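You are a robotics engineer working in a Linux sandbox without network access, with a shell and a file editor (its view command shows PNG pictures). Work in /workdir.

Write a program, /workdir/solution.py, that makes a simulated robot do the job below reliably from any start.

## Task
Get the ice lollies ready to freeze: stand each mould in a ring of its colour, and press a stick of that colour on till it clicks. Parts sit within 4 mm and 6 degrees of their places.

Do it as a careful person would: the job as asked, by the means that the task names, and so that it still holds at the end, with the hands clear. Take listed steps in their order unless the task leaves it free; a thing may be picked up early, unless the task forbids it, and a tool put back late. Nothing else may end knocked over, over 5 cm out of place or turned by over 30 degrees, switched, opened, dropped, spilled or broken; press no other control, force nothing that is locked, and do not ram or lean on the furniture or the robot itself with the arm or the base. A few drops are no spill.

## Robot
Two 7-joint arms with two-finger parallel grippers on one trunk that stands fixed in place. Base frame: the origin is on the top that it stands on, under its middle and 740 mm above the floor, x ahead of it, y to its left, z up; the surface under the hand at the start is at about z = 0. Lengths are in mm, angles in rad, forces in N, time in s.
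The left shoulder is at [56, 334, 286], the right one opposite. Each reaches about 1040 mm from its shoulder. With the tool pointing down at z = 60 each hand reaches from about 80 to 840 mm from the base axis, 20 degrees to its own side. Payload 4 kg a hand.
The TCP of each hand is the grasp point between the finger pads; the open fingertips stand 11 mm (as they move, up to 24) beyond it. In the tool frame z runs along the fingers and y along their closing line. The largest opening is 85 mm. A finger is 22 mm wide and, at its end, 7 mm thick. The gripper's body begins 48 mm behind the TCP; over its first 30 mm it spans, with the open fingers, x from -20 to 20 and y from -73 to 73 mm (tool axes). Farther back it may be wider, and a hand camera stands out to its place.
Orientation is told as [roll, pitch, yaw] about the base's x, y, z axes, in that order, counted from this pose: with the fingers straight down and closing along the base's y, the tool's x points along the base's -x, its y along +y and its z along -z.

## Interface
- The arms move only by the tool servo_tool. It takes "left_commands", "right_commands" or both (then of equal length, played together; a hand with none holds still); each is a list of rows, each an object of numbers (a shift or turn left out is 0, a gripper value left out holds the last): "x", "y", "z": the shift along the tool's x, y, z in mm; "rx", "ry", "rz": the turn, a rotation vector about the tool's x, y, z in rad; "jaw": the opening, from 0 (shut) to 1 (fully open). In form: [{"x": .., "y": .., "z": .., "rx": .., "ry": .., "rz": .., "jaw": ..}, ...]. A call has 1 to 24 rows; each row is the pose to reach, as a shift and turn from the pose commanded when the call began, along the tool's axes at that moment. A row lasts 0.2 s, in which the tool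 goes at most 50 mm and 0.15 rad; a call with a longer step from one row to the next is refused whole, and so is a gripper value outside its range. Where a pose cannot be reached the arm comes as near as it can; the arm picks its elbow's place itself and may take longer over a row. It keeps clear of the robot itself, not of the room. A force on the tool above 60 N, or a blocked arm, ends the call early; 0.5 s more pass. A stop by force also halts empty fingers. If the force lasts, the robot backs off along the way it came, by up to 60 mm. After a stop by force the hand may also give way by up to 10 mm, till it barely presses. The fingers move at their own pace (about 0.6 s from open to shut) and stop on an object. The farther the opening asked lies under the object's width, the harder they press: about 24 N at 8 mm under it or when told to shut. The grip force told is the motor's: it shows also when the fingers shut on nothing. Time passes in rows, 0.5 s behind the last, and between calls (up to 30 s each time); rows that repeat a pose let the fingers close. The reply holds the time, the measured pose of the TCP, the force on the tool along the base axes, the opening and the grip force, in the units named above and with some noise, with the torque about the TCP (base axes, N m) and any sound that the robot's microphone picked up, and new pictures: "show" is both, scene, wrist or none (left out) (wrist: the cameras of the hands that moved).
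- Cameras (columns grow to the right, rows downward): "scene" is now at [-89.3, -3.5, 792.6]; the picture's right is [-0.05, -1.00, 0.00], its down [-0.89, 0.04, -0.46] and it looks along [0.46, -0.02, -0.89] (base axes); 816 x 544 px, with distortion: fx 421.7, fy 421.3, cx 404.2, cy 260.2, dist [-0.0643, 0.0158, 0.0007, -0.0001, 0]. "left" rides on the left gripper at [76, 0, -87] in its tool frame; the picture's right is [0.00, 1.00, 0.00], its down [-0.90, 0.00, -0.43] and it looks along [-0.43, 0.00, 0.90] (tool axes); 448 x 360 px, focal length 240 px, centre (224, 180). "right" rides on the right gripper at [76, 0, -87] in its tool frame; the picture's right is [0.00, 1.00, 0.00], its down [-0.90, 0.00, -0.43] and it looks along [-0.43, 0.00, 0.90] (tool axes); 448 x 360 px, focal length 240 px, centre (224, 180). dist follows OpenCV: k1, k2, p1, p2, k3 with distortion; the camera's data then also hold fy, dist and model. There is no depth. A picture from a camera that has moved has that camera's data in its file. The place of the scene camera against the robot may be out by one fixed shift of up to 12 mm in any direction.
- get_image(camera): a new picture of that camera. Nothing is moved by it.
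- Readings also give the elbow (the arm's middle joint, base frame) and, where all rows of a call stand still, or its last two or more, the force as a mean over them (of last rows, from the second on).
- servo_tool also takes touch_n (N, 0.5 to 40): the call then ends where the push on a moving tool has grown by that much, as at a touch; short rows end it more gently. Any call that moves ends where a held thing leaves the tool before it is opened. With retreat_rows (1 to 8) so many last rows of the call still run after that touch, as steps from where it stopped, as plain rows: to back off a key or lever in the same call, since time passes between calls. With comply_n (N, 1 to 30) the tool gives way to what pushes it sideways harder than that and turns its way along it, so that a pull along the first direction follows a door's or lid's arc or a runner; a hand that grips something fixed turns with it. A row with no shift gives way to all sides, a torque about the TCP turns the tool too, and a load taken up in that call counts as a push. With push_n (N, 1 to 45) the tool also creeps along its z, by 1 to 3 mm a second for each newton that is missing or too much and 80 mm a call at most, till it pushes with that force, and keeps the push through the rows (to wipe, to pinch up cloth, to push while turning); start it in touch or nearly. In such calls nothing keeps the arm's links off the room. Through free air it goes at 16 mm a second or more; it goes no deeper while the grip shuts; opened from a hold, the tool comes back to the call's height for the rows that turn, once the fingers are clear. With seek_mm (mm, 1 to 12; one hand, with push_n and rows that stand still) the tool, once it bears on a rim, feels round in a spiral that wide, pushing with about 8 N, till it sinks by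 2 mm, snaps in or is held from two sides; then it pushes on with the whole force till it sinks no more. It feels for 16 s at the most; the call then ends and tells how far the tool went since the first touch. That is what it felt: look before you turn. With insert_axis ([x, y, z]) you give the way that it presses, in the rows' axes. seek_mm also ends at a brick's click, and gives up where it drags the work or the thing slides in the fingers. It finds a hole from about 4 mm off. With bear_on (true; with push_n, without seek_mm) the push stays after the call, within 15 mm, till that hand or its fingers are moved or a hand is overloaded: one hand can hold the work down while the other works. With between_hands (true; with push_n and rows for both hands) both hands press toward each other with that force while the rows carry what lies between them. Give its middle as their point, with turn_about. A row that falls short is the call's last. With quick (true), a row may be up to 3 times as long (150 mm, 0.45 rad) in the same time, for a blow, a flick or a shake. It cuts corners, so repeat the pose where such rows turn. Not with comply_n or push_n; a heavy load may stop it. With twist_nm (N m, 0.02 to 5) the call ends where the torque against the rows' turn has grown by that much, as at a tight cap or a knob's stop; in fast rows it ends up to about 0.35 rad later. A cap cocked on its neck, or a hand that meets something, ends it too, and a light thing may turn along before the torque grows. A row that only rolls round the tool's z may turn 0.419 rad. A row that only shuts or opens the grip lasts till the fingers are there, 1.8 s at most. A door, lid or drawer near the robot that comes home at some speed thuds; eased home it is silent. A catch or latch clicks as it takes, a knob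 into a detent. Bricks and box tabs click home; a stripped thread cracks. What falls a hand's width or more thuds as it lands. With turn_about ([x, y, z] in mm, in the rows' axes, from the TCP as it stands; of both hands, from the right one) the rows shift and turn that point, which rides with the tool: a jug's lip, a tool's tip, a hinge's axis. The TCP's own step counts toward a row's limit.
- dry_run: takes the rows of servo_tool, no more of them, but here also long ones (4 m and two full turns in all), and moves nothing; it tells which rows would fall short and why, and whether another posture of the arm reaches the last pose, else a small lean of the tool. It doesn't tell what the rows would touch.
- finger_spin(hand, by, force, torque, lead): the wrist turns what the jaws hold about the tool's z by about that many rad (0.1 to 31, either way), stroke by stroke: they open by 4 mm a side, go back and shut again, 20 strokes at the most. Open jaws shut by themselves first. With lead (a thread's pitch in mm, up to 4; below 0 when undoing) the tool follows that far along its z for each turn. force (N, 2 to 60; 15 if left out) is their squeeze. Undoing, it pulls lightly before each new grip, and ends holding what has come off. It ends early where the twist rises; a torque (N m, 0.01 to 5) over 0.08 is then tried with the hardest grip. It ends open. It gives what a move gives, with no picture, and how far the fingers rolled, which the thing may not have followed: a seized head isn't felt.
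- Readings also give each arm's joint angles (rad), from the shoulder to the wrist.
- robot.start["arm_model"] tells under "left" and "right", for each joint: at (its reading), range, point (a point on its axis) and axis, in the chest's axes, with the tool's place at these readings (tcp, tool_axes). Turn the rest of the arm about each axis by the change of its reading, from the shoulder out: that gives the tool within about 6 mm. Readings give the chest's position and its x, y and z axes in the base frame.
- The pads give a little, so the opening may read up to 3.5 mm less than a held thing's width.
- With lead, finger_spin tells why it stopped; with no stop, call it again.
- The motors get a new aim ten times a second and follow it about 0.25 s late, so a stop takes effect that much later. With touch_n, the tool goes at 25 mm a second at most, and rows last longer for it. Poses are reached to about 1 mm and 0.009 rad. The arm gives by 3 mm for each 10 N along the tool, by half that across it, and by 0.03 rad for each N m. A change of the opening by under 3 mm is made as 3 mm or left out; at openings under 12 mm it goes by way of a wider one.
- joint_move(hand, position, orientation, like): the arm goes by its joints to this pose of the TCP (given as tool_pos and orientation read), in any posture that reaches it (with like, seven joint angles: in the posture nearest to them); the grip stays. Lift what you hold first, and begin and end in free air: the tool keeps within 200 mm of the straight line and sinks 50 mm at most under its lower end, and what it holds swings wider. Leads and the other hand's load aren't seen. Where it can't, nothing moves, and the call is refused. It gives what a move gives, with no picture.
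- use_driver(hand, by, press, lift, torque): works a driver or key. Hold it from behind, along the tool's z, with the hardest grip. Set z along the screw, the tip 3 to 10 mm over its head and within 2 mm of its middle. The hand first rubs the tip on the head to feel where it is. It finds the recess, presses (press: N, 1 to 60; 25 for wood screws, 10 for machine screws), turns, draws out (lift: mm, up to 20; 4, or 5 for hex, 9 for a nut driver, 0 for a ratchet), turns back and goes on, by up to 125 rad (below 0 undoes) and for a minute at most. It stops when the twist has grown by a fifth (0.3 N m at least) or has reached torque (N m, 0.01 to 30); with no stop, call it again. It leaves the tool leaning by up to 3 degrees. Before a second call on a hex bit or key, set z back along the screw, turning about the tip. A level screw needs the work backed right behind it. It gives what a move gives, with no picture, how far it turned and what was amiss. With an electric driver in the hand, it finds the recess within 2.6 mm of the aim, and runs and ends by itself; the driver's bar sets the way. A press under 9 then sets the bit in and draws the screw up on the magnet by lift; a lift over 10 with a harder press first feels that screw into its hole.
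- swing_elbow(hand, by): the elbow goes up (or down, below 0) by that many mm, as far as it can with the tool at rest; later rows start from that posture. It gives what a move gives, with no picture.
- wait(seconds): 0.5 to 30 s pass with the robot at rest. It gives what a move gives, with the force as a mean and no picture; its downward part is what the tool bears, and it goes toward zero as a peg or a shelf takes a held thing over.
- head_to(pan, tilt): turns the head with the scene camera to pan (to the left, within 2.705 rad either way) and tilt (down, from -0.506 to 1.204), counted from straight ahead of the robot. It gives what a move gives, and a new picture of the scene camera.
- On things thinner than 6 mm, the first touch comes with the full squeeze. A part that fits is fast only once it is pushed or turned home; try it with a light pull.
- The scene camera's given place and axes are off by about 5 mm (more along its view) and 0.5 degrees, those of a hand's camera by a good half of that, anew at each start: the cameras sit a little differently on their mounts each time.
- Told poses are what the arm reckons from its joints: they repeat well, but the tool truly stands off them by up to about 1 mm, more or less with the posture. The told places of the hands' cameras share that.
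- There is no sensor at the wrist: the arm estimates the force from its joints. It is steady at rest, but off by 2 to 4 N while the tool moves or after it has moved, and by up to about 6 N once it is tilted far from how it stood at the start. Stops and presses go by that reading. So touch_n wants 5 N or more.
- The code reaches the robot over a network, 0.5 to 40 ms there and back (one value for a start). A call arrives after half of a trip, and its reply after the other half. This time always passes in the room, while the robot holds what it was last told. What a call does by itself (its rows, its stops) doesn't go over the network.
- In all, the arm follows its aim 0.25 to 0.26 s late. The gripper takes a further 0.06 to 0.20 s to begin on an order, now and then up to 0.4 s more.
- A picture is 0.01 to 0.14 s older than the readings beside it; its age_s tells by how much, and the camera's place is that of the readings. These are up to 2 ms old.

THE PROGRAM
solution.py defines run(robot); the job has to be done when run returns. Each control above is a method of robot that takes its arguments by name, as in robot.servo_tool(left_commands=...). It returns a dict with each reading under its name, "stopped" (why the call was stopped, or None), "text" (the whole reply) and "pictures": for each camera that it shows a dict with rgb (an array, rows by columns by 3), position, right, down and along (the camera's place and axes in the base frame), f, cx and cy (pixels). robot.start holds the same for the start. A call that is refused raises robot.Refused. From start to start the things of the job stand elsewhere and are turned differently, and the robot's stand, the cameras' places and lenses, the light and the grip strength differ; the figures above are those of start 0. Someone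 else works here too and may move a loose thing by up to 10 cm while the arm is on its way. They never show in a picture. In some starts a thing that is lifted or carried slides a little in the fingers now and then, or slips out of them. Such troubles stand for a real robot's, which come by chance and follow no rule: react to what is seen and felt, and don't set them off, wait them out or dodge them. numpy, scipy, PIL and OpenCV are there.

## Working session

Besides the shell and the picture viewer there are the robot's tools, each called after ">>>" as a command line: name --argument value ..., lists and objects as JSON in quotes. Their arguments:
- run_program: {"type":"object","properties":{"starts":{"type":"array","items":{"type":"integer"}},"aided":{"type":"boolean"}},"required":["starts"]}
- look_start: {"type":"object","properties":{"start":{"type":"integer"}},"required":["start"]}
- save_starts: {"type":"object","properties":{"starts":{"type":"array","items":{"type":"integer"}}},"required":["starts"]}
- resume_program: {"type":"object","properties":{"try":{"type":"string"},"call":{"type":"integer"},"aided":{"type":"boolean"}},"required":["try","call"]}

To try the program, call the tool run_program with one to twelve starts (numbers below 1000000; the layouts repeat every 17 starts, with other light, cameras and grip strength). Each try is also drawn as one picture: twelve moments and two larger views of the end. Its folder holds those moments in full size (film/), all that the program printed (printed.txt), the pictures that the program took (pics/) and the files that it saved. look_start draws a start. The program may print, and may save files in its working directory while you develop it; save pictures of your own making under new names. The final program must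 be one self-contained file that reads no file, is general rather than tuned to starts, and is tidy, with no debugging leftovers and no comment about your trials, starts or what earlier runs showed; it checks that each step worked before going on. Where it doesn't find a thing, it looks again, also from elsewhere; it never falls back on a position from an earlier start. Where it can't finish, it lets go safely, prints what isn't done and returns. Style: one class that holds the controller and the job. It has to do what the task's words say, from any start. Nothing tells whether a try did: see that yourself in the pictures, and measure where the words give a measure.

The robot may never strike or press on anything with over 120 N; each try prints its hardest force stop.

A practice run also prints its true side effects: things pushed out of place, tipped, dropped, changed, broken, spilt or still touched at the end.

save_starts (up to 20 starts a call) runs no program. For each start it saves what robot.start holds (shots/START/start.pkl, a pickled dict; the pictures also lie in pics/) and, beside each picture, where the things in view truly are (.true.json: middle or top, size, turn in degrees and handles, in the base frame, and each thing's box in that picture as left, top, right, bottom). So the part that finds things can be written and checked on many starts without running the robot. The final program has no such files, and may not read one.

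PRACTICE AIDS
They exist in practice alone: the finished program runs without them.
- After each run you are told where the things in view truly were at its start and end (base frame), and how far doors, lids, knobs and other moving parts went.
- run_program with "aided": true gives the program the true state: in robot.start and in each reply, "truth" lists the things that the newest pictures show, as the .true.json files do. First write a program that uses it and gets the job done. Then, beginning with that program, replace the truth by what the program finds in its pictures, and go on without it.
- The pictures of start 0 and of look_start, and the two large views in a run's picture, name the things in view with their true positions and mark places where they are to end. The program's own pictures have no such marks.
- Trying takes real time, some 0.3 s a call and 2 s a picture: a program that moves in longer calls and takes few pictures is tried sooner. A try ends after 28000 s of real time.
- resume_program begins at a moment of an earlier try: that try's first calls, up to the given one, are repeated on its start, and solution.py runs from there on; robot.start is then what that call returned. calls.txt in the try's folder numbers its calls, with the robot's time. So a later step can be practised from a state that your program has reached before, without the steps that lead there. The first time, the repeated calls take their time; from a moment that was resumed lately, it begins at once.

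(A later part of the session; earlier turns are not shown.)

```bash
cd /workdir && cat src/30_things.py src/40_arm.py
```

```text
    # ------------------------------------------------------------------ moulds and sticks

    def box(self, place, size, margin=0.0):
        return np.array([place[0], place[1], size[2] / 2]), self.turn(place[2] * UP), size / 2 + margin

    def leaflet_box(self, margin=0.0):
        axes = self.turn(self.leaflet[2] * UP) @ self.turn([0, LEAFLET_LEAN, 0])
        half = np.array([50, LEAFLET_WIDTH / 2, LEAFLET_LENGTH / 2])
        return np.array([*self.leaflet[:2], 0]) + axes @ (half * [1, 0, 1]), axes, half + margin

    def mark_known(self, view):
        """Mask what cannot be a loose thing: the robot, the leaflet, the rings and what is in them or in hand."""
        covered, known = np.zeros(view.shape, np.uint8), np.zeros(view.shape, np.uint8)
        for thing in self.things:
            if thing.ring is not None or thing is self.held:
                self.paint_solid(view, covered, SOLID[thing.kind], thing.p, thing.u, 2.0)
        if self.leaflet is not None:
            self.paint_box(view, known, self.leaflet_box())
        view.covered = covered
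        view.hidden, view.unexplained = {}, {}
        for colour in COLOURS:
            rings = np.zeros(view.shape, np.uint8)
            for centre in self.ring_centres(self.stand)[self.ring_colours == colour]:
                self.paint_solid(view, rings, OPAQUE["ring"], centre, UP, 3.0)
            other = (view.coloured > 0.6) & (view.maps[colour] < 0.3)
            view.hidden[colour] = (view.robot | other).astype(np.float32)
            view.unexplained[colour] = (view.maps[colour] > 0.6) & ((covered | known | rings) == 0)

    def floor_under(self, points):
        """Height of what carries a thing at these points: table, stand or holder."""
        floor = STAND_SIZE[2] * self.is_over(self.stand, STAND_SIZE, points)
        if self.holder is not None:
            floor = np.maximum(floor, HOLDER_SIZE[2] * self.is_over(self.holder, HOLDER_SIZE, points))
        return floor

    def refit(self, view, thing, reach=8.0):
        """A copy of a resting thing, fitted to a view, with its quality and the size of a pixel at it."""
        p, u = thing.p, thing.u
        if u[2] > 0.95:
            def pose(x):
                return np.array([x[0], x[1], p[2]]), UP
            start, spread = p[:2], (10, 10)
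        else:
            floor = p[2] - self.depth_below(thing.kind, u)

            def pose(x):
                axis = self.heading(x[2], x[3])
                return np.array([x[0], x[1], floor + self.depth_below(thing.kind, axis)]), axis
            start, spread = (p[0], p[1], np.arctan2(u[1], u[0]), np.arcsin(u[2])), (10, 10, 0.2, 0.05)
        p, u, support = self.fit_solid(view, thing.colour, thing.kind, pose, start, spread, reach)
        step, sight = self.contrast(view, thing.colour, thing.kind, p, u)
        return SimpleNamespace(kind=thing.kind, colour=thing.colour, p=p, u=u, ring=None, done=False,
                               quality=(support + step[0]) / 2, sight=sight[0],
                               grain=np.linalg.norm(p - view.eye) / view.focal[0] / max(sight[0], 0.1) ** 2)

    def guess(self, view, colour, blob):
        """The resting mould or stick that best explains a blob of colour, or None."""
        pixels = np.argwhere(blob)[:, ::-1].astype(float)
        middle = self.on_plane(view, pixels.mean(0), 30.0)[0]
        scale = view.focal[0] / np.linalg.norm(middle - view.eye)
        beyond_wall = self.wall is not None and (middle[:2] - self.wall[:2]) @ self.heading(self.wall[2])[:2] > 60
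        if len(pixels) < 130 * scale ** 2 or np.abs(middle[:2] - [400, 0]).max() > 850 or beyond_wall:
            return None
        solid = np.zeros(view.shape, np.uint8)
        cv2.fillConvexPoly(solid, cv2.convexHull(pixels.astype(np.int32)), 1)
        thick = cv2.distanceTransform(blob.astype(np.uint8), cv2.DIST_L2, 3) > min(4.0 * scale, 6.0) - 0.5
        yaws = np.arange(0, 2 * np.pi, np.pi / 24)
        families = [("mould", UP[None], MOULD_HEIGHT, 0.0, solid, 2.0),
                    ("stick", UP[None], 8.0, HOLDER_SIZE[2], blob, 2.5)]
        families += [("stick", self.heading(yaws, slope), None, floor, thick, 3.5)
                     for slope in STICK_SLOPES for floor in (0.0, STAND_SIZE[2], HOLDER_SIZE[2])]
        guesses = []
        for kind, axes, height, floor, seeds, spacing in families:
            seeds = np.argwhere(seeds)[:, ::-1]
            if not len(seeds):
                continue
            height = floor + (height or self.depth_below(kind, axes[0]))
            places = self.on_plane(view, seeds.astype(float), height)
            spacing = max(spacing, np.sqrt(len(seeds) * len(axes) / 5000) / scale)
            places = places[np.unique(np.round(places[:, :2] / spacing), axis=0, return_index=True)[1]]
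            places = places[self.floor_under(places) == floor]
            if len(places):
                p, u = np.repeat(places, len(axes), 0), np.tile(axes, (len(places), 1))
                step, sight = self.contrast(view, colour, kind, p, u, 6.0 if len(axes) > 1 else 3.5)
                best = (step * np.minimum(sight / 0.6, 1)).argmax()
                if step[best] > 0.25:
                    guesses.append(self.refit(view, SimpleNamespace(kind=kind, colour=colour, p=p[best], u=u[best]), 5))
        best = max(guesses, key=lambda thing: thing.quality * min(thing.sight / 0.7, 1), default=None)
        return best if best and best.quality > 0.55 and best.sight > 0.45 else None

    def explain(self, view, thing):
        mask = np.zeros(view.shape, np.uint8)
        self.paint_solid(view, mask, SOLID[thing.kind], thing.p, thing.u, 3.0)
        view.unexplained[thing.colour] &= mask == 0

    def detect(self, view):
        """The moulds and sticks that account for the colour still unexplained in a view."""
        found = []
        for colour in COLOURS:
            for _ in range(3):
                before = len(found)
                joined = cv2.morphologyEx(view.unexplained[colour].astype(np.uint8), cv2.MORPH_CLOSE, np.ones((3, 3)))
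                count, labels, stats, _ = cv2.connectedComponentsWithStats(joined)
                for label in np.flatnonzero(stats[:, cv2.CC_STAT_AREA] > 25)[1:]:
                    blob = (labels == label) & view.unexplained[colour]
                    thing = self.guess(view, colour, blob) if blob.sum() > 20 else None
                    if thing is None or any(np.linalg.norm(thing.p - other.p) < 20 for other in found):
                        view.unexplained[colour] &= ~blob
                    else:
                        self.explain(view, thing)
                        found.append(thing)
                if len(found) == before:
                    break
        return found

    # ------------------------------------------------------------------ the arms' model

    def read_arm(self, hand):
        """An arm's joint axes, moved to where they lie with all joints at zero."""
        model = self.robot.start["arm_model"][hand]
        chest = np.array(self.robot.start["chest position"])
        low, high = np.array(model["range"]).T
        arm = SimpleNamespace(points=np.array(model["point"]) + chest, axes=self.unit(np.array(model["axis"])),
                              tcp=np.array(model["tcp"]) + chest, low=low, high=high,
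                              frame=Rotation.from_matrix(np.array(model["tool_axes"]).T).as_matrix())
        arm.tcp, arm.frame, arm.points, arm.axes = (part[0] for part in self.forward(arm, -np.array([model["at"]])))
        return arm

    def forward(self, arm, q):
        """For n postures: the TCP, the tool's axes, and each joint's point and axis."""
        turns = self.turn((q[..., None] * arm.axes).reshape(-1, 3)).reshape(len(q), 7, 3, 3)
        frame, shift, points, axes = np.eye(3)[None], np.zeros((len(q), 3)), [], []
        for i in range(7):
            points.append(frame @ arm.points[i] + shift)
            frame = frame @ turns[:, i]
            axes.append(frame @ arm.axes[i])
            shift = points[-1] - frame @ arm.points[i]
        return frame @ arm.tcp + shift, frame @ arm.frame, np.stack(points, 1), np.stack(axes, 1)

    def follow(self, arm, q, p, R, rounds=3):
        """Postures for the poses, reached from q by the least joint motion, and which of them are sound."""
        for k in range(rounds + 1):
            tcp, frame, points, axes = self.forward(arm, q)
            error = np.hstack([(p - tcp) / 300, Rotation.from_matrix(R @ frame.transpose(0, 2, 1)).as_rotvec()])
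            if k < rounds:
                rates = np.concatenate([np.cross(axes, tcp[:, None] - points) / 300, axes], 2)
                step = (rates @ np.linalg.solve(rates.transpose(0, 2, 1) @ rates + 1e-4 * np.eye(6),
                                                error[..., None]))[..., 0]
                q = q + step / np.maximum(np.abs(step).max(1, keepdims=True) / 0.3, 1)
        return q, (np.linalg.norm(error, axis=1) < 0.004) & (self.joint_room(arm, q) > 0.05)

    @staticmethod
    def joint_room(arm, q):
        """How far postures are from a joint's end, or from a stretched elbow."""
        return np.minimum(np.minimum(q - arm.low, arm.high - q).min(-1), q[..., 3] - 0.25)

    def postures(self, arm, p, R):
        """Rough postures for n poses, with the elbow in several places: the pose's index and the joints."""
        shoulder, elbow, wrist = arm.points[[1, 3, 5]]
        upper, lower = elbow[2] - shoulder[2], wrist[2] - elbow[2]
        index, swivel, flip_shoulder, flip_wrist = self.grid(
            np.arange(len(p)), (0.0, -0.4, 0.4, -0.8, 0.8, -1.2, 1.2), (0, 1), (0, 1))
        reach = (p - (arm.tcp[2] - wrist[2]) * R[:, :, 2] - shoulder)[index]
        length = np.linalg.norm(reach, axis=1)
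        bend = np.arccos(np.clip((length ** 2 - upper ** 2 - lower ** 2) / (2 * upper * lower), -1, 1))
        ahead = self.unit(reach)
        level = self.unit(np.cross(UP, ahead))
        hinge = np.cos(swivel)[:, None] * level + np.sin(swivel)[:, None] * np.cross(ahead, level)
        lift = np.arctan2(lower * np.sin(bend), upper + lower * np.cos(bend))[:, None]
        along = np.cos(lift) * ahead + np.sin(lift) * np.cross(ahead, hinge)
        upper_frame = np.stack([np.cross(hinge, along), hinge, along], 2)
        wrist_turn = (upper_frame @ self.turn(bend[:, None] * [0, 1, 0])).transpose(0, 2, 1) @ R[index] @ arm.frame.T

        def euler(m, flip):
            sign = 1 - 2 * flip
            return (np.arctan2(sign * m[:, 1, 2], sign * m[:, 0, 2]), sign * np.arccos(np.clip(m[:, 2, 2], -1, 1)),
                    np.arctan2(sign * m[:, 2, 1], -sign * m[:, 2, 0]))

        q = np.column_stack([*euler(upper_frame, flip_shoulder), bend, *euler(wrist_turn, flip_wrist)])
        q = q * np.sign(arm.axes.sum(1))
        sound = self.joint_room(arm, q) > 0.04
        return index[sound], q[sound]

    @staticmethod
    def fingertip(gap):
        """How far the fingertips stand beyond the TCP at an opening."""
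        return np.sqrt(57.15 ** 2 - (gap / 2 - 5.5) ** 2) - 32.5

    def hand_balls(self, gap):
        """Balls (x, y, z, radius) in the tool's frame that enclose the hand at an opening."""
        tip, half = self.fingertip(gap), gap / 2
        balls = [(0, 0, z, 40) for z in (-125, -165, -205, -245)]
        balls += [(0, 0, -310, 57), (79, 0, -100, 21), (52, 0, -115, 12), (-42, 0, -97, 20), (-42, 0, -113, 19)]
        balls += [(50, y, -156, 25) for y in (-28, 0, 28)]
        for side in (-1, 1):
            balls += [(x, side * (half + 3.5), tip - 4, 4.5) for x in (-7, 7)]
            balls += [(x, side * (half + 7), tip - back, 7.5) for x in (-4, 4) for back in (13, 26)]
            balls += [(0, side * (half + 12), tip - 47, 19), (0, side * (half / 2 + 38), tip / 2 - 71, 16),
                      (0, side * (53 + half / 6), -85, 16), (0, side * 18, -72, 26)]
        return np.array(balls, float)

    def body(self, hand, q, balls):
        """Centres and radii of balls that enclose an arm, and the given balls on its tool, for n postures."""
        tcp, frame, points, _ = self.forward(self.arms[hand], q)
        shares = np.array([0.25, 0.45, 0.65, 0.85, 1.0])[:, None]
        shoulder, elbow, wrist = (points[:, i, None] for i in (1, 3, 5))
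        centres = np.concatenate([shoulder + shares * (elbow - shoulder), elbow + shares[:4] * (wrist - elbow),
                                  tcp[:, None] + balls[:, :3] @ frame.transpose(0, 2, 1)], 1)
        return centres, np.concatenate([[60, 58, 58, 60, 68, 55, 52, 50, 52], balls[:, 3]])

    def joints(self, hand):
        return np.array(self.state[hand + "_joint angles"], float)

    def pose(self, hand):
        turn = Rotation.from_euler("xyz", self.state[hand + "_orientation"]).as_matrix()
        return np.array(self.state[hand + "_tool_pos"], float), turn @ TOOL_DOWN

    def gap(self, hand):
        return float(np.clip(self.state[hand + "_finger_gap"], 0, 85))

    def arm_balls(self, hand):
        """Centres and radii of balls that enclose an arm as it stands."""
        centres, radii = self.body(hand, self.joints(hand)[None], self.hand_balls(self.gap(hand)))
        return centres[0], radii

    def robot_balls(self):
        """Centres and radii of balls that enclose the whole robot as it stands."""
        centres, radii = map(list, zip(*map(self.arm_balls, HANDS)))
        for p, u, (r, low, high) in self.fixed_cylinders():
            stations = np.linspace(low, high, int((high - low) / r) + 2)
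            centres.append(p + stations[:, None] * u)
            radii.append(np.full(len(stations), r))
        return np.vstack(centres), np.concatenate(radii)

    def fixed_cylinders(self):
        """The parts of the robot that stay in place: the head's foot and post, and each arm's column."""
        cylinders = [(np.zeros(3), UP, (55.0, 0.0, 110.0)),
                     (np.array([0, 0, 125.0]), np.array([1.0, 0, 0]), (38.0, -110.0, 55.0)),
                     (np.array([-60.0, 0, 0]), UP, (35.0, 110.0, 700.0))]
        for arm in self.arms.values():
            foot = arm.points[0] * [1, 1, 0]
            cylinders += [(foot, UP, (50.0, 0.0, 220.0)), (foot, UP, (68.0, 220.0, 335.0))]
        return cylinders
```

```bash
cd /workdir && cat dev/test_shots.py dev/colstat.py dev/mont.py dev/probe_lib.py; cat solution.py
```

```text
import sys; sys.path.insert(0,'dev')
from core import *; import pickle, time
from colstat import truth
def true_pose(t):
    c=np.array(t['centre']); tilt=np.radians(t['tilt']); yaw=np.radians(t['yaw'])
    u=np.array([-np.cos(yaw)*np.sin(tilt),-np.sin(yaw)*np.sin(tilt),np.cos(tilt)])
    return (c+u*(40 if 'mould' in t['name'] else 11.5)),u
def draw(j,v,things):
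    im=v.rgb[:,:,::-1].astype(np.uint8).copy(); im[v.robot]=im[v.robot]*0.6+np.array([100,0,0])
    im=cv2.resize(im,None,fx=2,fy=2,interpolation=cv2.INTER_CUBIC)
    def pts(P,col):
        for x,y in j.project(v,P.reshape(-1,3)):
            if 0<=x<v.shape[1] and 0<=y<v.shape[0]: cv2.circle(im,(int(2*x+1),int(2*y+1)),1,col,-1)
    def box(b,col):
        c,A,h=b; t=np.linspace(-1,1,40)
        for k in range(3):
            for a in(-1,1):
                for bb in(-1,1):
                    L=np.zeros((40,3)); L[:,k]=t; L[:,(k+1)%3]=a; L[:,(k+2)%3]=bb; pts(c+(L*h)@A.T,col)
    for t in things:
        P,N,o=j.outline(v,OPAQUE[t.kind],t.p,t.u,2.); pts(P[o],(0,0,255))
        x,y=j.project(v,t.p); cv2.putText(im,'%s %.2f'%(t.kind[0],getattr(t,'quality',0)),(int(2*x+20),int(2*y-20)),0,.5,(0,0,0),1)
    if j.stand is not None: pts(j.outline(v,OPAQUE['ring'],j.ring_centres(j.stand),np.tile(UP,(6,1)))[0],(255,0,0))
    if j.holder is not None: box(j.box(j.holder,HOLDER_SIZE),(255,0,0))
    if j.leaflet is not None: box(j.leaflet_box(),(255,0,255))
    if j.wall is not None: pts(np.array([*j.wall[:2],0])+np.linspace(-900,900,200)[:,None]*j.heading(j.wall[2]+np.pi/2),(0,0,255))
    return im
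if __name__=='__main__':
  for i in map(int,sys.argv[1:]):
    t0=time.time(); s=pickle.load(open(f'shots/{i}/start.pkl','rb')); j=LollyJob(SimpleNamespace(start=s)); T=truth(i); N={t['name']:t for t in T}
    V=[j.make_view(c,s['pictures'][c]) for c in('scene','left','right')]
    j.find_leaflet(V[0]); ok=j.find_stand(V[:1]); hs=j.find_holder(V); t1=time.time()
    lf=N['leaflet']; a=np.radians(lf['yaw']+90); e=np.array(lf['centre'][:2])-96.5*np.array([np.cos(a),np.sin(a)])
    ang=lambda a,b,m:((np.degrees(a)-b+m/2)%m-m/2)
    out='%d leaf %s %.0f wall %.0f@%.0f stand %s %.0f holder %s %.0f %.2f'%(i,(j.leaflet[:2]-e).round(),ang(j.leaflet[2],lf['yaw']+90,360),j.wall[:2]@j.heading(j.wall[2])[:2],np.degrees(j.wall[2]),(j.stand[:2]-N['lolly stand']['centre'][:2]).round(),ang(j.stand[2],N['lolly stand']['yaw'],180),None if j.holder is None else (j.holder[:2]-N['stick holder']['centre'][:2]).round(),0 if j.holder is None else ang(j.holder[2],N['stick holder']['yaw'],180),hs)
    ims=[]; hit=set()
    for v in V:
        j.mark_known(v); j.stand,_=j.fit(lambda x:j.ring_outlines(v,x),j.stand,(10,10,.1),12); j.mark_known(v)
        F=j.detect(v); ims.append(draw(j,v,F)); out+=' | %s %d'%(v.camera[0],len(F))
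        for f in F:
            c=[(np.linalg.norm(true_pose(t)[0]-f.p),np.degrees(np.arccos(min(1,true_pose(t)[1]@f.u))),k) for k,t in enumerate(T) if t['name']==f.colour+' lolly '+f.kind]
            d,an,k=min(c) if c else (999,0,0)
            if d>30 or an>12: out+=' BAD(%s %s %s d%.0f a%.0f q%.2f s%.2f)'%(f.colour,f.kind,f.p.round(),d,an,f.quality,f.sight)
            else: hit.add(k)
    out+=' miss '+','.join(t['name'][0]+t['name'][-5:]+str([int(x) for x in t['centre'][:2]]) for k,t in enumerate(T) if k not in hit and t['name'][-5:] in('mould','stick'))
    print(out,'t %.1f %.1f'%(t1-t0,time.time()-t1),flush=True)
    cv2.imwrite(f'/tmp/det{i}.png',ims[0]); cv2.imwrite(f'/tmp/detw{i}.png',np.hstack(ims[1:]))
import sys; sys.path.insert(0,'dev')
from rect import *; import json
def truth(i):
    T={}
    for c in ['scene','left','right']:
        for t in json.load(open(f'shots/{i}/pics/000_{c}.true.json'))['things']: T[(t['name'],tuple(t['centre']))]=t
    return list(T.values())
def chroma(rgb):
    l=np.log(rgb.astype(np.float32)+8); return np.stack([l[...,0]-l[...,1],l[...,2]-l[...,1]],-1)
if __name__=='__main__':
  img=np.full((900,1500,3),255,np.uint8); img2=img.copy(); refs=[]
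  for i in range(77):
    s=pickle.load(open(f'shots/{i}/start.pkl','rb'))
    for cam,c in s['pictures'].items():
        rgb=c['rgb']; ch=chroma(rgb)
        H,W=rgb.shape[:2]
        reg=(slice(H//3,3*H//4),slice(W//4,3*W//4)) if cam=='scene' else (slice(0,H//2),slice(0,W))
        f=ch[reg].reshape(-1,2); m=(f[:,1]<-0.15)&(np.abs(f[:,0]-0.05)<0.2)&(rgb[reg].reshape(-1,3).max(1)<252)&(rgb[reg].reshape(-1,3).max(1)>100)
        ref=np.median(f[m],0); refs.append((*ref,(rgb.max(2)>=254).mean(),cam=='scene'))
        for t in json.load(open(f'shots/{i}/pics/000_{cam}.true.json'))['things']:
            x0,y0,x1,y1=t.get('box',[0,0,0,0])
            if x1-x0<5 or y1-y0<5: continue
            f=(ch[max(y0,0):y1,max(x0,0):x1]-ref).reshape(-1,2)
            if len(f)==0: continue
            n=t['name']
            if 'leaflet' in n or 'stand' in n: continue
            col=(0,0,0) if 'holder' in n else {'gre':(0,180,0),'pur':(180,0,160),'ora':(0,130,255)}[n[:3]]
            f=f[np.random.randint(0,len(f),150)]
            for a,b in f:
                x,y=int(600+a*500),int(520-b*350)
                if 0<=x<1500 and 0<=y<900: (img2 if 'mould' in n else img)[y,x]=col
  for im in (img,img2):
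    for k in range(-5,8):
        cv2.line(im,(600+k*125,0),(600+k*125,900),(220,220,220)); cv2.putText(im,'%.2f'%(k/4),(600+k*125,20),0,.6,(0,0,0))
        y=int(520-k*87.5); cv2.line(im,(0,y),(1500,y),(220,220,220)); cv2.putText(im,'%.2f'%(k/4),(230,y),0,.6,(0,0,0))
  cv2.imwrite('/tmp/a.png',np.hstack([img[:,220:1100],img2[:,220:1100]]))
  refs=np.array(refs)
  for k in (0,1): print(np.percentile(refs[refs[:,3]==k][:,:3],[0,5,50,95,100],axis=0).round(2))
import sys,cv2,numpy as np
# mont.py out cols scale files...
out,cols,sc=sys.argv[1],int(sys.argv[2]),float(sys.argv[3]); fs=sys.argv[4:]
ims=[]
for f in fs:
    im=cv2.imread(f); im=cv2.resize(im,None,fx=sc,fy=sc,interpolation=cv2.INTER_CUBIC if sc>1 else cv2.INTER_AREA)
    cv2.putText(im,f.split('/')[-1][:-4],(4,14),0,0.5,(0,0,255),1); ims.append(im)
H=max(i.shape[0] for i in ims); W=max(i.shape[1] for i in ims)
ims=[cv2.copyMakeBorder(i,0,H-i.shape[0],0,W-i.shape[1],0) for i in ims]
while len(ims)%cols: ims.append(ims[0]*0)
cv2.imwrite(out,np.vstack([np.hstack(ims[i:i+cols]) for i in range(0,len(ims),cols)]))
import numpy as np, pickle, time, os
from scipy.spatial.transform import Rotation as Rot
R0=np.diag([-1.,1.,-1.])
def pose(r,h):
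    return np.array(r[h+'_tool_pos'],float), Rot.from_euler('xyz',r[h+'_orientation']).as_matrix()@R0
def down(yaw,pitch=0.):
    return Rot.from_euler('xyz',[0,pitch,yaw]).as_matrix()@R0
class P:
    def __init__(s,robot):
        s.r=robot; s.last=robot.start; s.cmd={h:pose(s.last,h) for h in('left','right')}; s.log=[]
    def note(s,tag,r):
        s.last=r; s.log.append((tag,r))
    def save(s): pickle.dump(s.log,open('log.pkl','wb'))
    def go(s,h,p,R=None,jaw=None,step=40,tag='',hold=0,**kw):
        p0,Ra=s.cmd[h]; R=Ra if R is None else R; p=np.array(p,float)
        d=Ra.T@(p-p0); w=Rot.from_matrix(Ra.T@R).as_rotvec()
        n=int(max(1,np.ceil(np.linalg.norm(d)/step),np.ceil(np.linalg.norm(w)/0.14)))
        if n+hold>24:
            s.go(h,(p0+p)/2,Ra@Rot.from_rotvec(w/2).as_matrix(),jaw,step); return s.go(h,p,R,jaw,step,tag,hold,**kw)
        rows=[]
        for i in list(range(1,n+1))+[n]*hold:
            a=d*i/n; b=w*i/n
            row=dict(x=a[0],y=a[1],z=a[2],rx=b[0],ry=b[1],rz=b[2])
            if jaw is not None: row['jaw']=jaw
            rows.append({k:float(v) for k,v in row.items()})
        t=time.time()
        r=s.r.servo_tool(**{h+'_commands':rows},**kw); s.note(tag,r)
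        pm,Rm=pose(r,h)
        s.cmd[h]=(p,R) if not r['stopped'] else (pm,Rm)
        print(tag,h,'t',r['t'],'aim',p.round(1),'err',(pm-p).round(1),Rot.from_matrix(Rm@R.T).as_rotvec().round(3),'F',r[h+'_ft_force'],'gap',r[h+'_finger_gap'],r[h+'_grasp_force'],'stop',r['stopped'],'q',r[h+'_joint angles'],'real %.1f'%(time.time()-t))
        return r
import numpy as np, pickle, time, os
from scipy.spatial.transform import Rotation as Rot
R0=np.diag([-1.,1.,-1.])
def pose(r,h):
    return np.array(r[h+'_tool_pos'],float), Rot.from_euler('xyz',r[h+'_orientation']).as_matrix()@R0
def down(yaw,pitch=0.):
    return Rot.from_euler('xyz',[0,pitch,yaw]).as_matrix()@R0
class P:
    def __init__(s,robot):
        s.r=robot; s.last=robot.start; s.cmd={h:pose(s.last,h) for h in('left','right')}; s.log=[]
    def note(s,tag,r):
        s.last=r; s.log.append((tag,r))
    def save(s): pickle.dump(s.log,open('log.pkl','wb'))
    def go(s,h,p,R=None,jaw=None,step=40,tag='',hold=0,**kw):
        p0,Ra=s.cmd[h]; R=Ra if R is None else R; p=np.array(p,float)
        d=Ra.T@(p-p0); w=Rot.from_matrix(Ra.T@R).as_rotvec()
        n=int(max(1,np.ceil(np.linalg.norm(d)/step),np.ceil(np.linalg.norm(w)/0.14)))
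        if n+hold>24:
            s.go(h,(p0+p)/2,Ra@Rot.from_rotvec(w/2).as_matrix(),jaw,step); return s.go(h,p,R,jaw,step,tag,hold,**kw)
        rows=[]
        for i in list(range(1,n+1))+[n]*hold:
            a=d*i/n; b=w*i/n
            row=dict(x=a[0],y=a[1],z=a[2],rx=b[0],ry=b[1],rz=b[2])
            if jaw is not None: row['jaw']=jaw
            rows.append({k:float(v) for k,v in row.items()})
        t=time.time()
        r=s.r.servo_tool(**{h+'_commands':rows},**kw); s.note(tag,r)
        pm,Rm=pose(r,h)
        s.cmd[h]=(p,R) if not r['stopped'] else (pm,Rm)
        print(tag,h,'t',r['t'],'aim',p.round(1),'err',(pm-p).round(1),Rot.from_matrix(Rm@R.T).as_rotvec().round(3),'F',r[h+'_ft_force'],'gap',r[h+'_finger_gap'],r[h+'_grasp_force'],'stop',r['stopped'],'q',r[h+'_joint angles'],'real %.1f'%(time.time()-t))
        return r
import numpy as np
from scipy.spatial.transform import Rotation as Rot
class Kin:
    def __init__(s,start,h):
        m=start['arm_model'][h]; o=np.array(start['chest position'])
        s.at=np.array(m['at']); s.lo,s.hi=np.array(m['range']).T
        s.pt=np.array(m['point'])+o; s.ax=np.array(m['axis']); s.ax/=np.linalg.norm(s.ax,axis=1)[:,None]
        s.tcp=np.array(m['tcp'])+o; s.R=np.array(m['tool_axes']).T
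    def fk(s,q):
        q=np.atleast_2d(q); n=len(q); R=np.tile(np.eye(3),(n,1,1)); t=np.zeros((n,3)); P=[];A=[]
        for i in range(7):
            P.append(R@s.pt[i]+t); A.append(R@s.ax[i])
            Ri=Rot.from_rotvec((q[:,i]-s.at[i])[:,None]*s.ax[i]).as_matrix()
            R=R@Ri; t=P[-1]-R@s.pt[i]
        return R@s.tcp+t,R@s.R,np.stack(P,1),np.stack(A,1)
    def ik(s,p,R,q,it=40,margin=0.1):
        q=np.array(np.atleast_2d(q),float)
        for k in range(it):
            pp,RR,P,A=s.fk(q)
            e=np.concatenate([(p-pp)/300,Rot.from_matrix(R@RR.transpose(0,2,1)).as_rotvec()],1)
            J=np.concatenate([np.cross(A,pp[:,None]-P)/300,A],2).transpose(0,2,1)
            dq=(J.transpose(0,2,1)@np.linalg.solve(J@J.transpose(0,2,1)+1e-3*np.eye(6),e[...,None]))[...,0]
            dq/=np.maximum(1,np.abs(dq).max(1)/0.4)[:,None]
            q=np.clip(q+dq,s.lo+margin,s.hi-margin)
        return q,np.linalg.norm(e,axis=1)
    def best(s,p,R,near,n=200):
        rng=np.random.default_rng(0); q=rng.uniform(s.lo,s.hi,(n,7)); q[:,:4]=near[:4]+rng.normal(0,.3,(n,4)); q[0]=near
        q,e=s.ik(np.array(p,float),R,q); c=np.abs(q-near)@np.array([2,2,2,1,.6,.6,.3])+1e4*(e>1e-3)-s.fk(q)[2][:,3,2]/100
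        return q[c.argmin()],e[c.argmin()]
def axes(z,x):
    z=np.array(z,float); z/=np.linalg.norm(z); x=np.array(x,float); x-=z*(x@z); x/=np.linalg.norm(x)
    return np.column_stack([x,np.cross(z,x),z])
def run(robot):
    s=P(robot); K={h:Kin(robot.start,h) for h in('left','right')}; Z=np.array([0,0,1.])
    def jm(h,p,R,tag=''):
        q,e=K[h].best(p,R,np.array(s.last[h+'_joint angles']))
        r=robot.joint_move(hand=h,position=[float(v) for v in p],orientation=[float(v) for v in Rot.from_matrix(R@R0.T).as_euler('xyz')],like=[float(v) for v in q])
        s.note('jm',r); s.cmd[h]=(np.array(p,float),R); print('JM',tag,e,q.round(2))
    def tell(r,col): print('   >>',r['text'].split('head pan')[1].split('\n')[1:], [(t['name'][-5:],t['centre'],t['tilt'],t['foot_top_z']) for t in r['truth'] if (col in t['name'] and t['centre'][2]>41) or 'stand' in t['name']])
    jm('right',[350,-400,350],down(-0.5),'park')
    for a,t in (((351,415),(315,12)),((218,44),(315,82))):
        s.go('left',[*a,200],jaw=0.7); s.go('left',[*a,75]); s.go('left',[*a,75],jaw=0.3,hold=3); s.go('left',[*a,180])
        s.go('left',[*t,180]); s.go('left',[*t,90]); r=s.go('left',[*t,70],touch_n=6,tag='mould_in')
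        p=s.cmd['left'][0]; s.go('left',p,jaw=0.65,hold=2); s.go('left',p+[0,0,120])
    s.go('left',[400,400,330])
    for col,c,yaw,t in(('purple',(199,-137,23.),-156,(315.5,12.5)),('green',(220,-306,23.),-69,(315.5,82.5))):
        a=np.radians(yaw); u=-np.array([np.cos(a),np.sin(a),0]); b=np.radians(45)
        o=np.array(c)+11.5*u
        R=axes(-np.cos(b)*u-np.sin(b)*Z,Z); g=o+24*u-12*R[:,2]
        s.go('right',s.cmd['right'][0],jaw=0.5)
        jm('right',g-R[:,2]*60+[0,0,150],R,'above')
        s.go('right',g-R[:,2]*60,R); s.go('right',g,R,tag='at',touch_n=8); s.go('right',g,R,jaw=0.0,hold=3)
        s.go('right',g+[0,0,220],R,tag='lift',show='wrist',hold=1)
        m=np.array([0.94,-0.34,0]); R2=axes(-np.cos(b)*Z-np.sin(b)*m,-Z); g2=np.array([*t,85.])+24*Z-12*R2[:,2]
        jm('right',g2+[0,0,130],R2,'over')
        r=s.go('right',g2+[0,0,75],R2,tag='hover',show='wrist',hold=1); tell(r,col)
        r=s.go('right',g2+[0,0,15],R2,tag='near',show='wrist',hold=1); tell(r,col); print(g2)
        for f in (6,8,8,8,8) if col=='purple' else (6,):
            r=s.go('right',s.cmd['right'][0]-[0,0,25],R2,step=2,touch_n=f,tag='press',show='wrist'); tell(r,col)
            if 'click' in r['text']: print(r.keys()); break
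        p=s.cmd['right'][0]; s.go('right',p,jaw=0.4,hold=2); r=s.go('right',p-R2[:,2]*70,tag='off',show='wrist',hold=1); tell(r,col)
        s.go('right',s.cmd['right'][0]+[0,0,100],jaw=0)
        jm('right',[*t,220],down(0)); s.go('right',[*t,160],show='wrist',tag='top')
        for f in (6,15,30):
            r=s.go('right',s.cmd['right'][0]-[0,0,30],step=2,touch_n=f,tag='press2',show='wrist'); tell(r,col)
        r=s.go('right',[*t,220],show='wrist',tag='after'); tell(r,col)
    s.save()
```

View /workdir/start0/pics/000_scene.png

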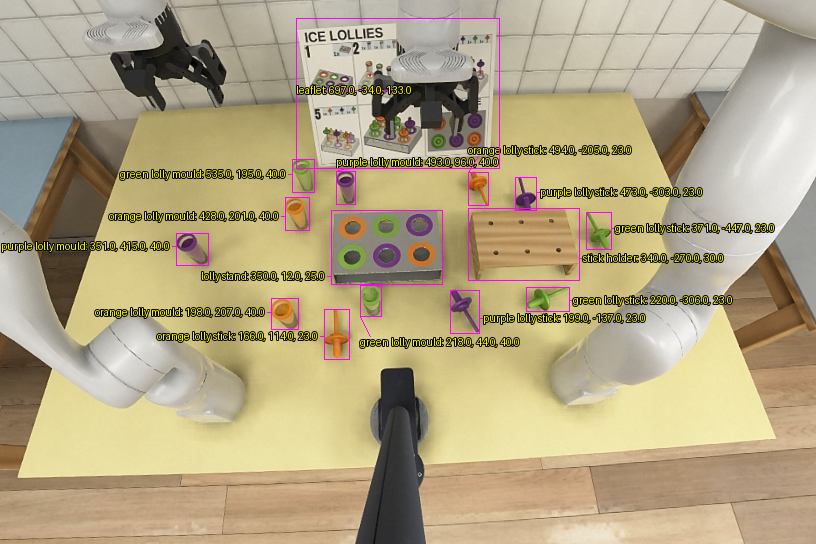

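```bash
cd /workdir && ls runs/* | head -60; cat runs/003_start0/printed.txt | cut -c1-330 | head -70; python -c "
import pickle
s=pickle.load(open('shots/0/start.pkl','rb'))
for k,v in s.items():
    if k not in('pictures',): print(k,str(v)[:1500])
for c,p in s['pictures'].items(): print(c,{k:(v if k!='rgb' else v.shape) for k,v in p.items()})
"
```

```text
runs/002_start0:
calls.txt
film
film.png
log.pkl
pics
printed.txt
solution.py

runs/003_start0:
calls.txt
film
film.png
log.pkl
pics
printed.txt
solution.py

runs/004_start0:
calls.txt
film
film.png
pics
printed.txt
solution.py
JM park e 0.0000 dt 3.0 dq 0.89 err [-0.2  0.   0.1] [-0.     0.004  0.001] q [ 0.51 -0.06  0.71  1.77  0.04  1.42  2.83] got-like [-0.04  0.01 -0.03 -0.   -0.01  0.    0.01] None real 1.3 head pan, tilt: [-0.049, 1.093]
JM side e 0.0933 dt 8.1 dq 2.58 err [-0.2 -0.1  0. ] [ 0.003 -0.001 -0.002] q [-0.42  0.6  -1.05  2.43 -2.01  0.97  2.01] got-like [ 0.02 -0.03  0.04  0.05  0.02  0.03 -0.02] None real 3.5 head pan, tilt: [-0.049, 1.093]
pic scene real 0.8 ['stopped', 'text', 'taken', 'truth', 'pictures'] None
JM front e 0.5419 dt 9.7 dq 0.96 err [ 0.1 -0.5  0.1] [ 0.001 -0.001 -0.002] q [-0.3   0.51 -0.84  2.43 -1.95  1.12  2.95] got-like [-0.25  0.5  -0.67  0.04  2.67 -1.65 -2.  ] None real 4.0 head pan, tilt: [-0.049, 1.093]
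pic scene real 0.8 ['stopped', 'text', 'taken', 'truth', 'pictures'] None
 left t 22.4 aim [280. -60. 380.] err [0.  0.2 0. ] [ 0.001 -0.001 -0.001] F [-0.7, 2.0, 2.9] gap 26.0 0.0 stop None q [-0.548, 1.002, -1.51, 2.473, 0.714, -0.531, 0.951] real 0.7
pic scene real 0.6 ['stopped', 'text', 'taken', 'truth', 'pictures'] None
JM back e 0.0000 dt 5.7 dq 1.74 err [-0.3  0.  -0.2] [ 0.002 -0.002 -0.002] q [-1.34  0.56 -1.49  2.07  0.63  1.11  2.69] got-like [-0.    0.02 -0.02  0.    0.02  0.01 -0.02] None real 2.6 head pan, tilt: [-0.049, 1.093]
 left t 29.2 aim [351. 415. 200.] err [-0.3  0.  -0.3] [ 0.002 -0.002 -0.002] F [0.8, -1.2, 1.1] gap 60.0 0.0 stop None q [-1.34, 0.576, -1.513, 2.077, 0.649, 1.121, 2.665] real 0.7
 left t 30.5 aim [351. 415.  75.] err [-0.3 -0.7  0.2] [ 0.     0.    -0.002] F [0.2, 0.2, 1.4] gap 60.0 0.0 stop None q [-1.047, 0.731, -1.107, 2.265, 1.004, 0.787, 2.375] real 0.6
 left t 32.2 aim [351. 415.  75.] err [-0.5 -0.6 -0.2] [ 0.     0.002 -0.002] F [0.0, 1.4, 1.0] gap 38.0 23.7 stop None q [-1.049, 0.733, -1.107, 2.265, 1.004, 0.789, 2.375] real 1.1
 left t 33.3 aim [351. 415. 180.] err [-0.2  0.1  0.6] [ 0.     0.002 -0.002] F [1.0, -0.5, -0.3] gap 38.0 24.0 stop None q [-1.297, 0.579, -1.44, 2.112, 0.674, 1.058, 2.653] real 0.9
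 left t 36.8 aim [315.  12. 180.] err [0.5 1.1 0.8] [ 0.     0.002 -0.002] F [0.8, -0.3, 0.3] gap 38.0 23.4 stop None q [0.197, 0.609, -1.054, 1.806, 0.597, 1.086, 1.674] real 2.7
 left t 37.8 aim [315.  12. 100.] err [-0.2  0.6  0.1] [ 0.     0.    -0.003] F [1.1, 1.1, 1.8] gap 38.0 23.9 stop None q [0.29, 0.724, -0.92, 1.915, 0.745, 0.89, 1.552] real 0.8
mould_in left t 39.5 aim [315.  12.  70.] err [0.  0.5 9.6] [ 0.     0.002 -0.002] F [0.1, 0.3, 2.7] gap 38.0 23.7 stop stopped in row 1 (left hand): the force on the tool changed by as much as was asked; the commanded pose now lies on the row's line, as far along as the tool got q [0.314, 0.756, -0.88, 1.932, 0.787, 0.841, 1.51
 left t 41.8 aim [315.   12.5  79.6] err [-0.1  0.  -0.1] [0. 0. 0.] F [0.3, 0.1, 1.9] gap 55.2 0.0 stop None q [0.314, 0.756, -0.88, 1.932, 0.787, 0.841, 1.518] real 1.3
mould_set left t 43.1 aim [315.   12.5 179.6] err [-0.9 -0.5  0. ] [-0.    -0.002  0.   ] F [1.7, 0.2, 0.9] gap 55.2 0.0 stop None q [0.208, 0.607, -1.045, 1.81, 0.593, 1.079, 1.672] real 0.8
 left t 45.4 aim [400. 300. 330.] err [-1.9  0.4 -0.2] [-0.003 -0.002  0.   ] F [-0.5, -0.7, 1.4] gap 55.2 0.0 stop None q [-1.005, 0.403, -1.51, 1.679, 0.401, 1.447, 2.592] real 1.0
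 right t 46.5 aim [ 350. -400.  350.] err [0.1 0.3 0.1] [-0.     0.004  0.003] F [0.2, 0.2, -0.3] gap 42.4 0.1 stop None q [0.471, -0.058, 0.674, 1.766, 0.038, 1.424, 2.841] real 0.7
JM above e 0.0009 dt 2.6 dq 0.73 err [-0.3  1.  -0.1] [ 0.    -0.004  0.002] q [ 0.65  0.67  0.01  1.48 -0.17  1.76  2.95] got-like [-0.02  0.   -0.03 -0.    0.01 -0.   -0.02] None real 1.2 head pan, tilt: [-0.049, 1.093]
pre right t 50.6 aim [ 277.9 -101.9   73.9] err [-0.  -0.2 -0.1] [-0.002 -0.    -0.   ] F [1.2, -1.2, -1.1] gap 42.4 0.0 stop None q [0.475, 0.944, -0.29, 1.566, 0.007, 1.412, 2.813] real 1.0
at right t 53.5 aim [ 239.2 -119.1   31.5] err [-0.5  0.   0. ] [-0.002 -0.    -0.002] F [2.1, -1.5, -2.0] gap 42.4 0.0 stop None q [0.445, 0.993, -0.351, 1.717, 0.056, 1.223, 2.758] real 1.9
grip right t 55.2 aim [ 239.2 -119.1   31.5] err [-0.4  0.   0. ] [-0.002 -0.    -0.   ] F [2.0, -1.4, -2.1] gap 14.0 23.6 stop None q [0.445, 0.991, -0.351, 1.717, 0.056, 1.223, 2.759] real 1.5
lift right t 56.9 aim [ 239.2 -119.1  231.5] err [ 0.1 -0.1  0.3] [-0.002  0.001 -0.   ] F [0.0, -1.6, -0.7] gap 14.0 23.7 stop None q [0.382, 0.632, -0.449, 1.614, -0.045, 1.677, 2.717] real 1.7
REFUSED over it found no way there; nothing moved
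hover right t 61.1 aim [310.8   4.7 192.5] err [0.8 0.5 0.8] [-0.002 -0.001 -0.002] F [1.9, 0.1, 0.1] gap 14.0 24.2 stop None q [0.476, 0.202, -0.363, 2.531, 0.283, -0.36, 3.079] real 3.9
near right t 62.6 aim [310.8   4.7 137.5] err [ 0.7  0.4 55.7] [-0.002 -0.001 -0.002] F [2.0, 0.1, 0.0] gap 14.0 24.1 stop None q [0.476, 0.204, -0.363, 2.531, 0.283, -0.36, 3.079] real 1.3
press right t 63.7 aim [310.8   4.7 112.5] err [ 2.1  1.3 72.6] [-0.011  0.009 -0.002] F [1.5, 0.6, -0.4] gap 14.0 24.1 stop None q [0.525, 0.229, -0.312, 2.529, 0.284, -0.372, 3.079] real 1.2
, tilt: [-0.049, 1.093] [{'name': 'purple lolly mould', 'centre': [316.0, 13.0, 45.0], 'size': [39.0, 39.0, 80.0], 'yaw': 127.0, 'tilt': 0, 'foot_top_z': [5.0, 85.0]}, {'name': 'purple lolly mould', 'centre': [493.0, 96.0, 40.0], 'size': [39.0, 39.0, 80.0], 'yaw': 120.0, 'tilt': 0, 'foot_top_z': [0.0, 80.0]}, {'name': 'purple lo
press right t 64.6 aim [310.8   4.7  87.5] err [ 2.4  2.3 92.3] [-0.011  0.009 -0.002] F [1.0, -0.2, 0.3] gap 14.0 24.0 stop None q [0.572, 0.246, -0.26, 2.536, 0.284, -0.4, 3.079] real 0.9
, tilt: [-0.049, 1.093] [{'name': 'purple lolly mould', 'centre': [316.0, 13.0, 45.0], 'size': [39.0, 39.0, 80.0], 'yaw': 127.0, 'tilt': 0, 'foot_top_z': [5.0, 85.0]}, {'name': 'purple lolly mould', 'centre': [493.0, 96.0, 40.0], 'size': [39.0, 39.0, 80.0], 'yaw': 120.0, 'tilt': 0, 'foot_top_z': [0.0, 80.0]}, {'name': 'purple lo
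press right t 65.5 aim [310.8   4.7  62.5] err [  3.8   3.4 112.2] [-0.017  0.016  0.007] F [2.1, 0.7, -0.2] gap 14.0 24.0 stop None q [0.572, 0.265, -0.253, 2.529, 0.304, -0.401, 3.074] real 0.9
, tilt: [-0.049, 1.093] [{'name': 'purple lolly mould', 'centre': [316.0, 13.0, 45.0], 'size': [39.0, 39.0, 80.0], 'yaw': 127.0, 'tilt': 0, 'foot_top_z': [5.0, 85.0]}, {'name': 'purple lolly mould', 'centre': [493.0, 96.0, 40.0], 'size': [39.0, 39.0, 80.0], 'yaw': 120.0, 'tilt': 0, 'foot_top_z': [0.0, 80.0]}, {'name': 'purple lo
press right t 66.4 aim [310.8   4.7  37.5] err [  4.3   4.6 132.3] [-0.019  0.017  0.007] F [1.6, 0.2, -0.7] gap 14.0 23.4 stop None q [0.609, 0.284, -0.216, 2.534, 0.298, -0.428, 3.079] real 0.9
, tilt: [-0.049, 1.093] [{'name': 'purple lolly mould', 'centre': [316.0, 13.0, 45.0], 'size': [39.0, 39.0, 80.0], 'yaw': 127.0, 'tilt': 0, 'foot_top_z': [5.0, 85.0]}, {'name': 'purple lolly mould', 'centre': [493.0, 96.0, 40.0], 'size': [39.0, 39.0, 80.0], 'yaw': 120.0, 'tilt': 0, 'foot_top_z': [0.0, 80.0]}, {'name': 'purple lo
 right t 67.9 aim [310.8   4.7  37.5] err [  5.1   4.4 132.4] [-0.019  0.017  0.005] F [1.7, 0.8, -0.6] gap 34.4 0.0 stop None q [0.604, 0.283, -0.218, 2.532, 0.304, -0.426, 3.077] real 1.1
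off right t 70.1 aim [286.  -38.2  87. ] err [  6.5   5.3 134. ] [-0.018  0.024  0.006] F [1.5, -0.2, -0.9] gap 34.4 0.1 stop None q [-0.684, 0.14, -1.457, 2.534, 0.634, -0.162, 2.806] real 1.9
stopped None
text t: 0.0
left_tool_pos: [447.7, 309.4, 345.4]
left_orientation: [0.0, -0.002, 0.005]
left_ft_force: [0.0, 0.0, 0.0]
left_torque: [0.0, 0.0, 0.0]
left_finger_gap: 85.2
left_grasp_force: 0.0
left_joint angles: [-0.84, 0.564, -1.501, 1.503, 0.562, 1.59, 2.501]
left_elbow: [198.1, 501.0, 645.1]
right_tool_pos: [372.6, -55.8, 338.0]
right_orientation: [0.001, 0.0, -0.002]
right_ft_force: [0.0, 0.0, 0.0]
right_torque: [0.0, 0.0, 0.0]
right_finger_gap: 85.2
right_grasp_force: 0.1
right_joint angles: [0.585, 0.258, -0.175, 1.463, 0.042, 1.424, 2.381]
right_elbow: [152.2, -275.9, 693.0]
chest position: [-0.0, 0.0, 285.9]
chest axes: [[1.0, 0.0004, 0.0], [-0.0004, 1.0, 0.0], [0.0, 0.0, 1.0]]
head pan, tilt: [-0.049, 1.093]
t 0.0
left_tool_pos [447.7, 309.4, 345.4]
left_orientation [0.0, -0.002, 0.005]
left_ft_force [0.0, 0.0, 0.0]
left_torque [0.0, 0.0, 0.0]
left_finger_gap 85.2
left_grasp_force 0.0
left_joint angles [-0.84, 0.564, -1.501, 1.503, 0.562, 1.59, 2.501]
left_elbow [198.1, 501.0, 645.1]
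right_tool_pos [372.6, -55.8, 338.0]
right_orientation [0.001, 0.0, -0.002]
right_ft_force [0.0, 0.0, 0.0]
right_torque [0.0, 0.0, 0.0]
right_finger_gap 85.2
right_grasp_force 0.1
right_joint angles [0.585, 0.258, -0.175, 1.463, 0.042, 1.424, 2.381]
right_elbow [152.2, -275.9, 693.0]
chest position [-0.0, 0.0, 285.9]
chest axes [[1.0, 0.0004, 0.0], [-0.0004, 1.0, 0.0], [0.0, 0.0, 1.0]]
head pan, tilt [-0.049, 1.093]
arm_model {'left': {'at': [-0.83933, 0.56374, -1.50186, 1.50255, 0.56252, 1.59017, 2.50071], 'range': [[-3.05433, 3.05433], [-2.19911, 2.19911], [-3.05433, 3.05433], [0.03491, 2.53073], [-3.05433, 3.05433], [-2.04204, 2.04204], [-3.05433, 3.05433]], 'point': [[60.0, 330.0, -128.3], [56.0, 333.6, 0.0], [126.3, 421.5, 177.9], [198.2, 500.9, 359.1], [362.5, 372.7, 366.8], [447.5, 309.6, 369.1], [447.6, 309.3, 201.6]], 'axis': [[0.0, 0.0, -1.0], [-0.7442, 0.668, 0.0], [0.3569, 0.3977, 0.8453], [0.512, 0.6736, -0.5331], [0.8038, -0.5945, 0.0209], [0.5946, 0.804, 0.0002], [0.0013, -0.0008, -1.0]], 'slides': [False, False, False, False, False, False, False], 'tcp': [447.8, 309.2, 59.6], 'tool_axes': [[-1.0, -0.0041, -0.0013], [-0.0041, 1.0, -0.0008], [0.0013, -0.0008, -1.0]]}, 'right': {'at': [0.58469, 0.25813, -0.17453, 1.46276, 0.04276, 1.42367, 2.38028], 'range': [[-3.05433, 3.05433], [-2.19911, 2.19911], [-3.05433, 3.05433], [0.03491, 2.53073], [-3.05433, 3.05433], [-2.04204, 2.04204], [-3.05433, 3.05433]], 'point': [[60.0, -330.0, -128.3], [63.0, -334.5, 0.0], [111.3, -310.2, 203.4], [151.7, -275.9, 407.1], [296.8, -129.2, 377.1], [372.6, -56.8, 361.6], [372.4, -56.3, 194.2]], 'axis': [[0.0, 0.0, 1.0], [-0.5519, 0.8339, 0.0], [-0.2128, -0.1409, -0.9669], [-0.6836, 0.7286, 0.0443], [-0.717, -0.6816, 0.1457], [-0.6888, 0.725, 0.0021], [0.0007, -0.0022, 1.0]], 'slides':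 [False, False, False, False, False, False, False], 'tcp': [372.3, -56.0, 52.1], 'tool_axes': [[-1.0, 0.0016, 0.0007], [0.0
scene {'position': array([-89.3,  -3.5, 792.6]), 'right': array([-0.0491, -0.9988,  0.    ]), 'down': array([-0.8867,  0.0436, -0.4602]), 'along': array([ 0.4597, -0.0226, -0.8878]), 'f': 421.7, 'cx': 404.2, 'cy': 260.2, 'fy': 421.3, 'dist': array([-0.0643,  0.0158,  0.0007, -0.0001,  0.    ]), 'model': 'radial', 'age_s': 0.101, 'rgb': (544, 816, 3)}
right {'position': array([297.2, -55.7, 424.6]), 'right': array([9.0e-04, 1.0e+00, 2.1e-03]), 'down': array([ 0.9035, -0.0017,  0.4285]), 'along': array([ 0.4285,  0.0015, -0.9035]), 'f': 239.7, 'cx': 224.0, 'cy': 180.0, 'age_s': 0.106, 'rgb': (360, 448, 3)}
left {'position': array([370.8, 308.3, 431.8]), 'right': array([-4.8e-03,  1.0e+00, -9.0e-04]), 'down': array([0.9026, 0.0047, 0.4303]), 'along': array([ 0.4303,  0.0012, -0.9027]), 'f': 239.7, 'cx': 224.0, 'cy': 180.0, 'age_s': 0.104, 'rgb': (360, 448, 3)}
```

```bash
cd /workdir && ls runs/003_start0/film runs/003_start0/pics | head -70; python -c "
import cv2; print(cv2.imread('runs/003_start0/film.png').shape)"; cat dev/rect.py
```

```text
runs/003_start0/film:
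00_0s.png
01_11s.png
02_21s.png
03_22s.png
04_33s.png
05_40s.png
06_51s.png
07_57s.png
08_66s.png
09_72s.png
10_74s.png
11_76s.png

runs/003_start0/pics:
000_left.json
000_left.png
000_right.json
000_right.png
000_scene.json
000_scene.png
004_scene.json
004_scene.png
007_scene.json
007_scene.png
009_scene.json
009_scene.png
019_left.json
019_left.png
022_left.json
022_left.png
027_right.json
027_right.png
029_right.json
029_right.png
030_right.json
030_right.png
031_right.json
031_right.png
034_right.json
034_right.png
034_scene.json
034_scene.png
035_right.json
035_right.png
036_right.json
036_right.png
037_right.json
037_right.png
038_right.json
038_right.png
039_right.json
039_right.png
042_right.json
042_right.png
042_scene.json
042_scene.png
043_scene.json
043_scene.png
044_scene.json
044_scene.png
045_scene.json
045_scene.png
(1000, 1280, 3)
import numpy as np, cv2, pickle
def proj(c,P):
    d=np.asarray(P,float)-c['position']; z=d@c['along']; x=d@c['right']/z; y=d@c['down']/z
    if 'dist' in c:
        k1,k2,p1,p2,k3=c['dist']; r2=x*x+y*y; k=1+k1*r2+k2*r2**2+k3*r2**3
        x,y=x*k+2*p1*x*y+p2*(r2+2*x*x), y*k+p1*(r2+2*y*y)+2*p2*x*y
    return np.stack([c['cx']+c['f']*x,c['cy']+c.get('fy',c['f'])*y],-1)
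def rect(c,o,u,v,W,H,s,grid=10):
    a,b=np.meshgrid((np.arange(int(W*s))-W*s/2)/s,(np.arange(int(H*s))-H*s/2)/s)
    P=np.array(o,float)+a[...,None]*np.array(u,float)+b[...,None]*np.array(v,float)
    m=(proj(c,P)-0.5).astype(np.float32)
    im=cv2.remap(c['rgb'][:,:,::-1].copy(),m[...,0],m[...,1],cv2.INTER_CUBIC)
    if grid:
        for k in range(-30,31):
            x=int(W*s/2+k*grid*s); y=int(H*s/2+k*grid*s); col=(0,0,255) if k==0 else (60,60,60)
            o2=im.copy(); cv2.line(o2,(x,0),(x,im.shape[0]),col,1); cv2.line(o2,(0,y),(im.shape[1],y),col,1); im=cv2.addWeighted(im,.6,o2,.4,0)
    return im
```

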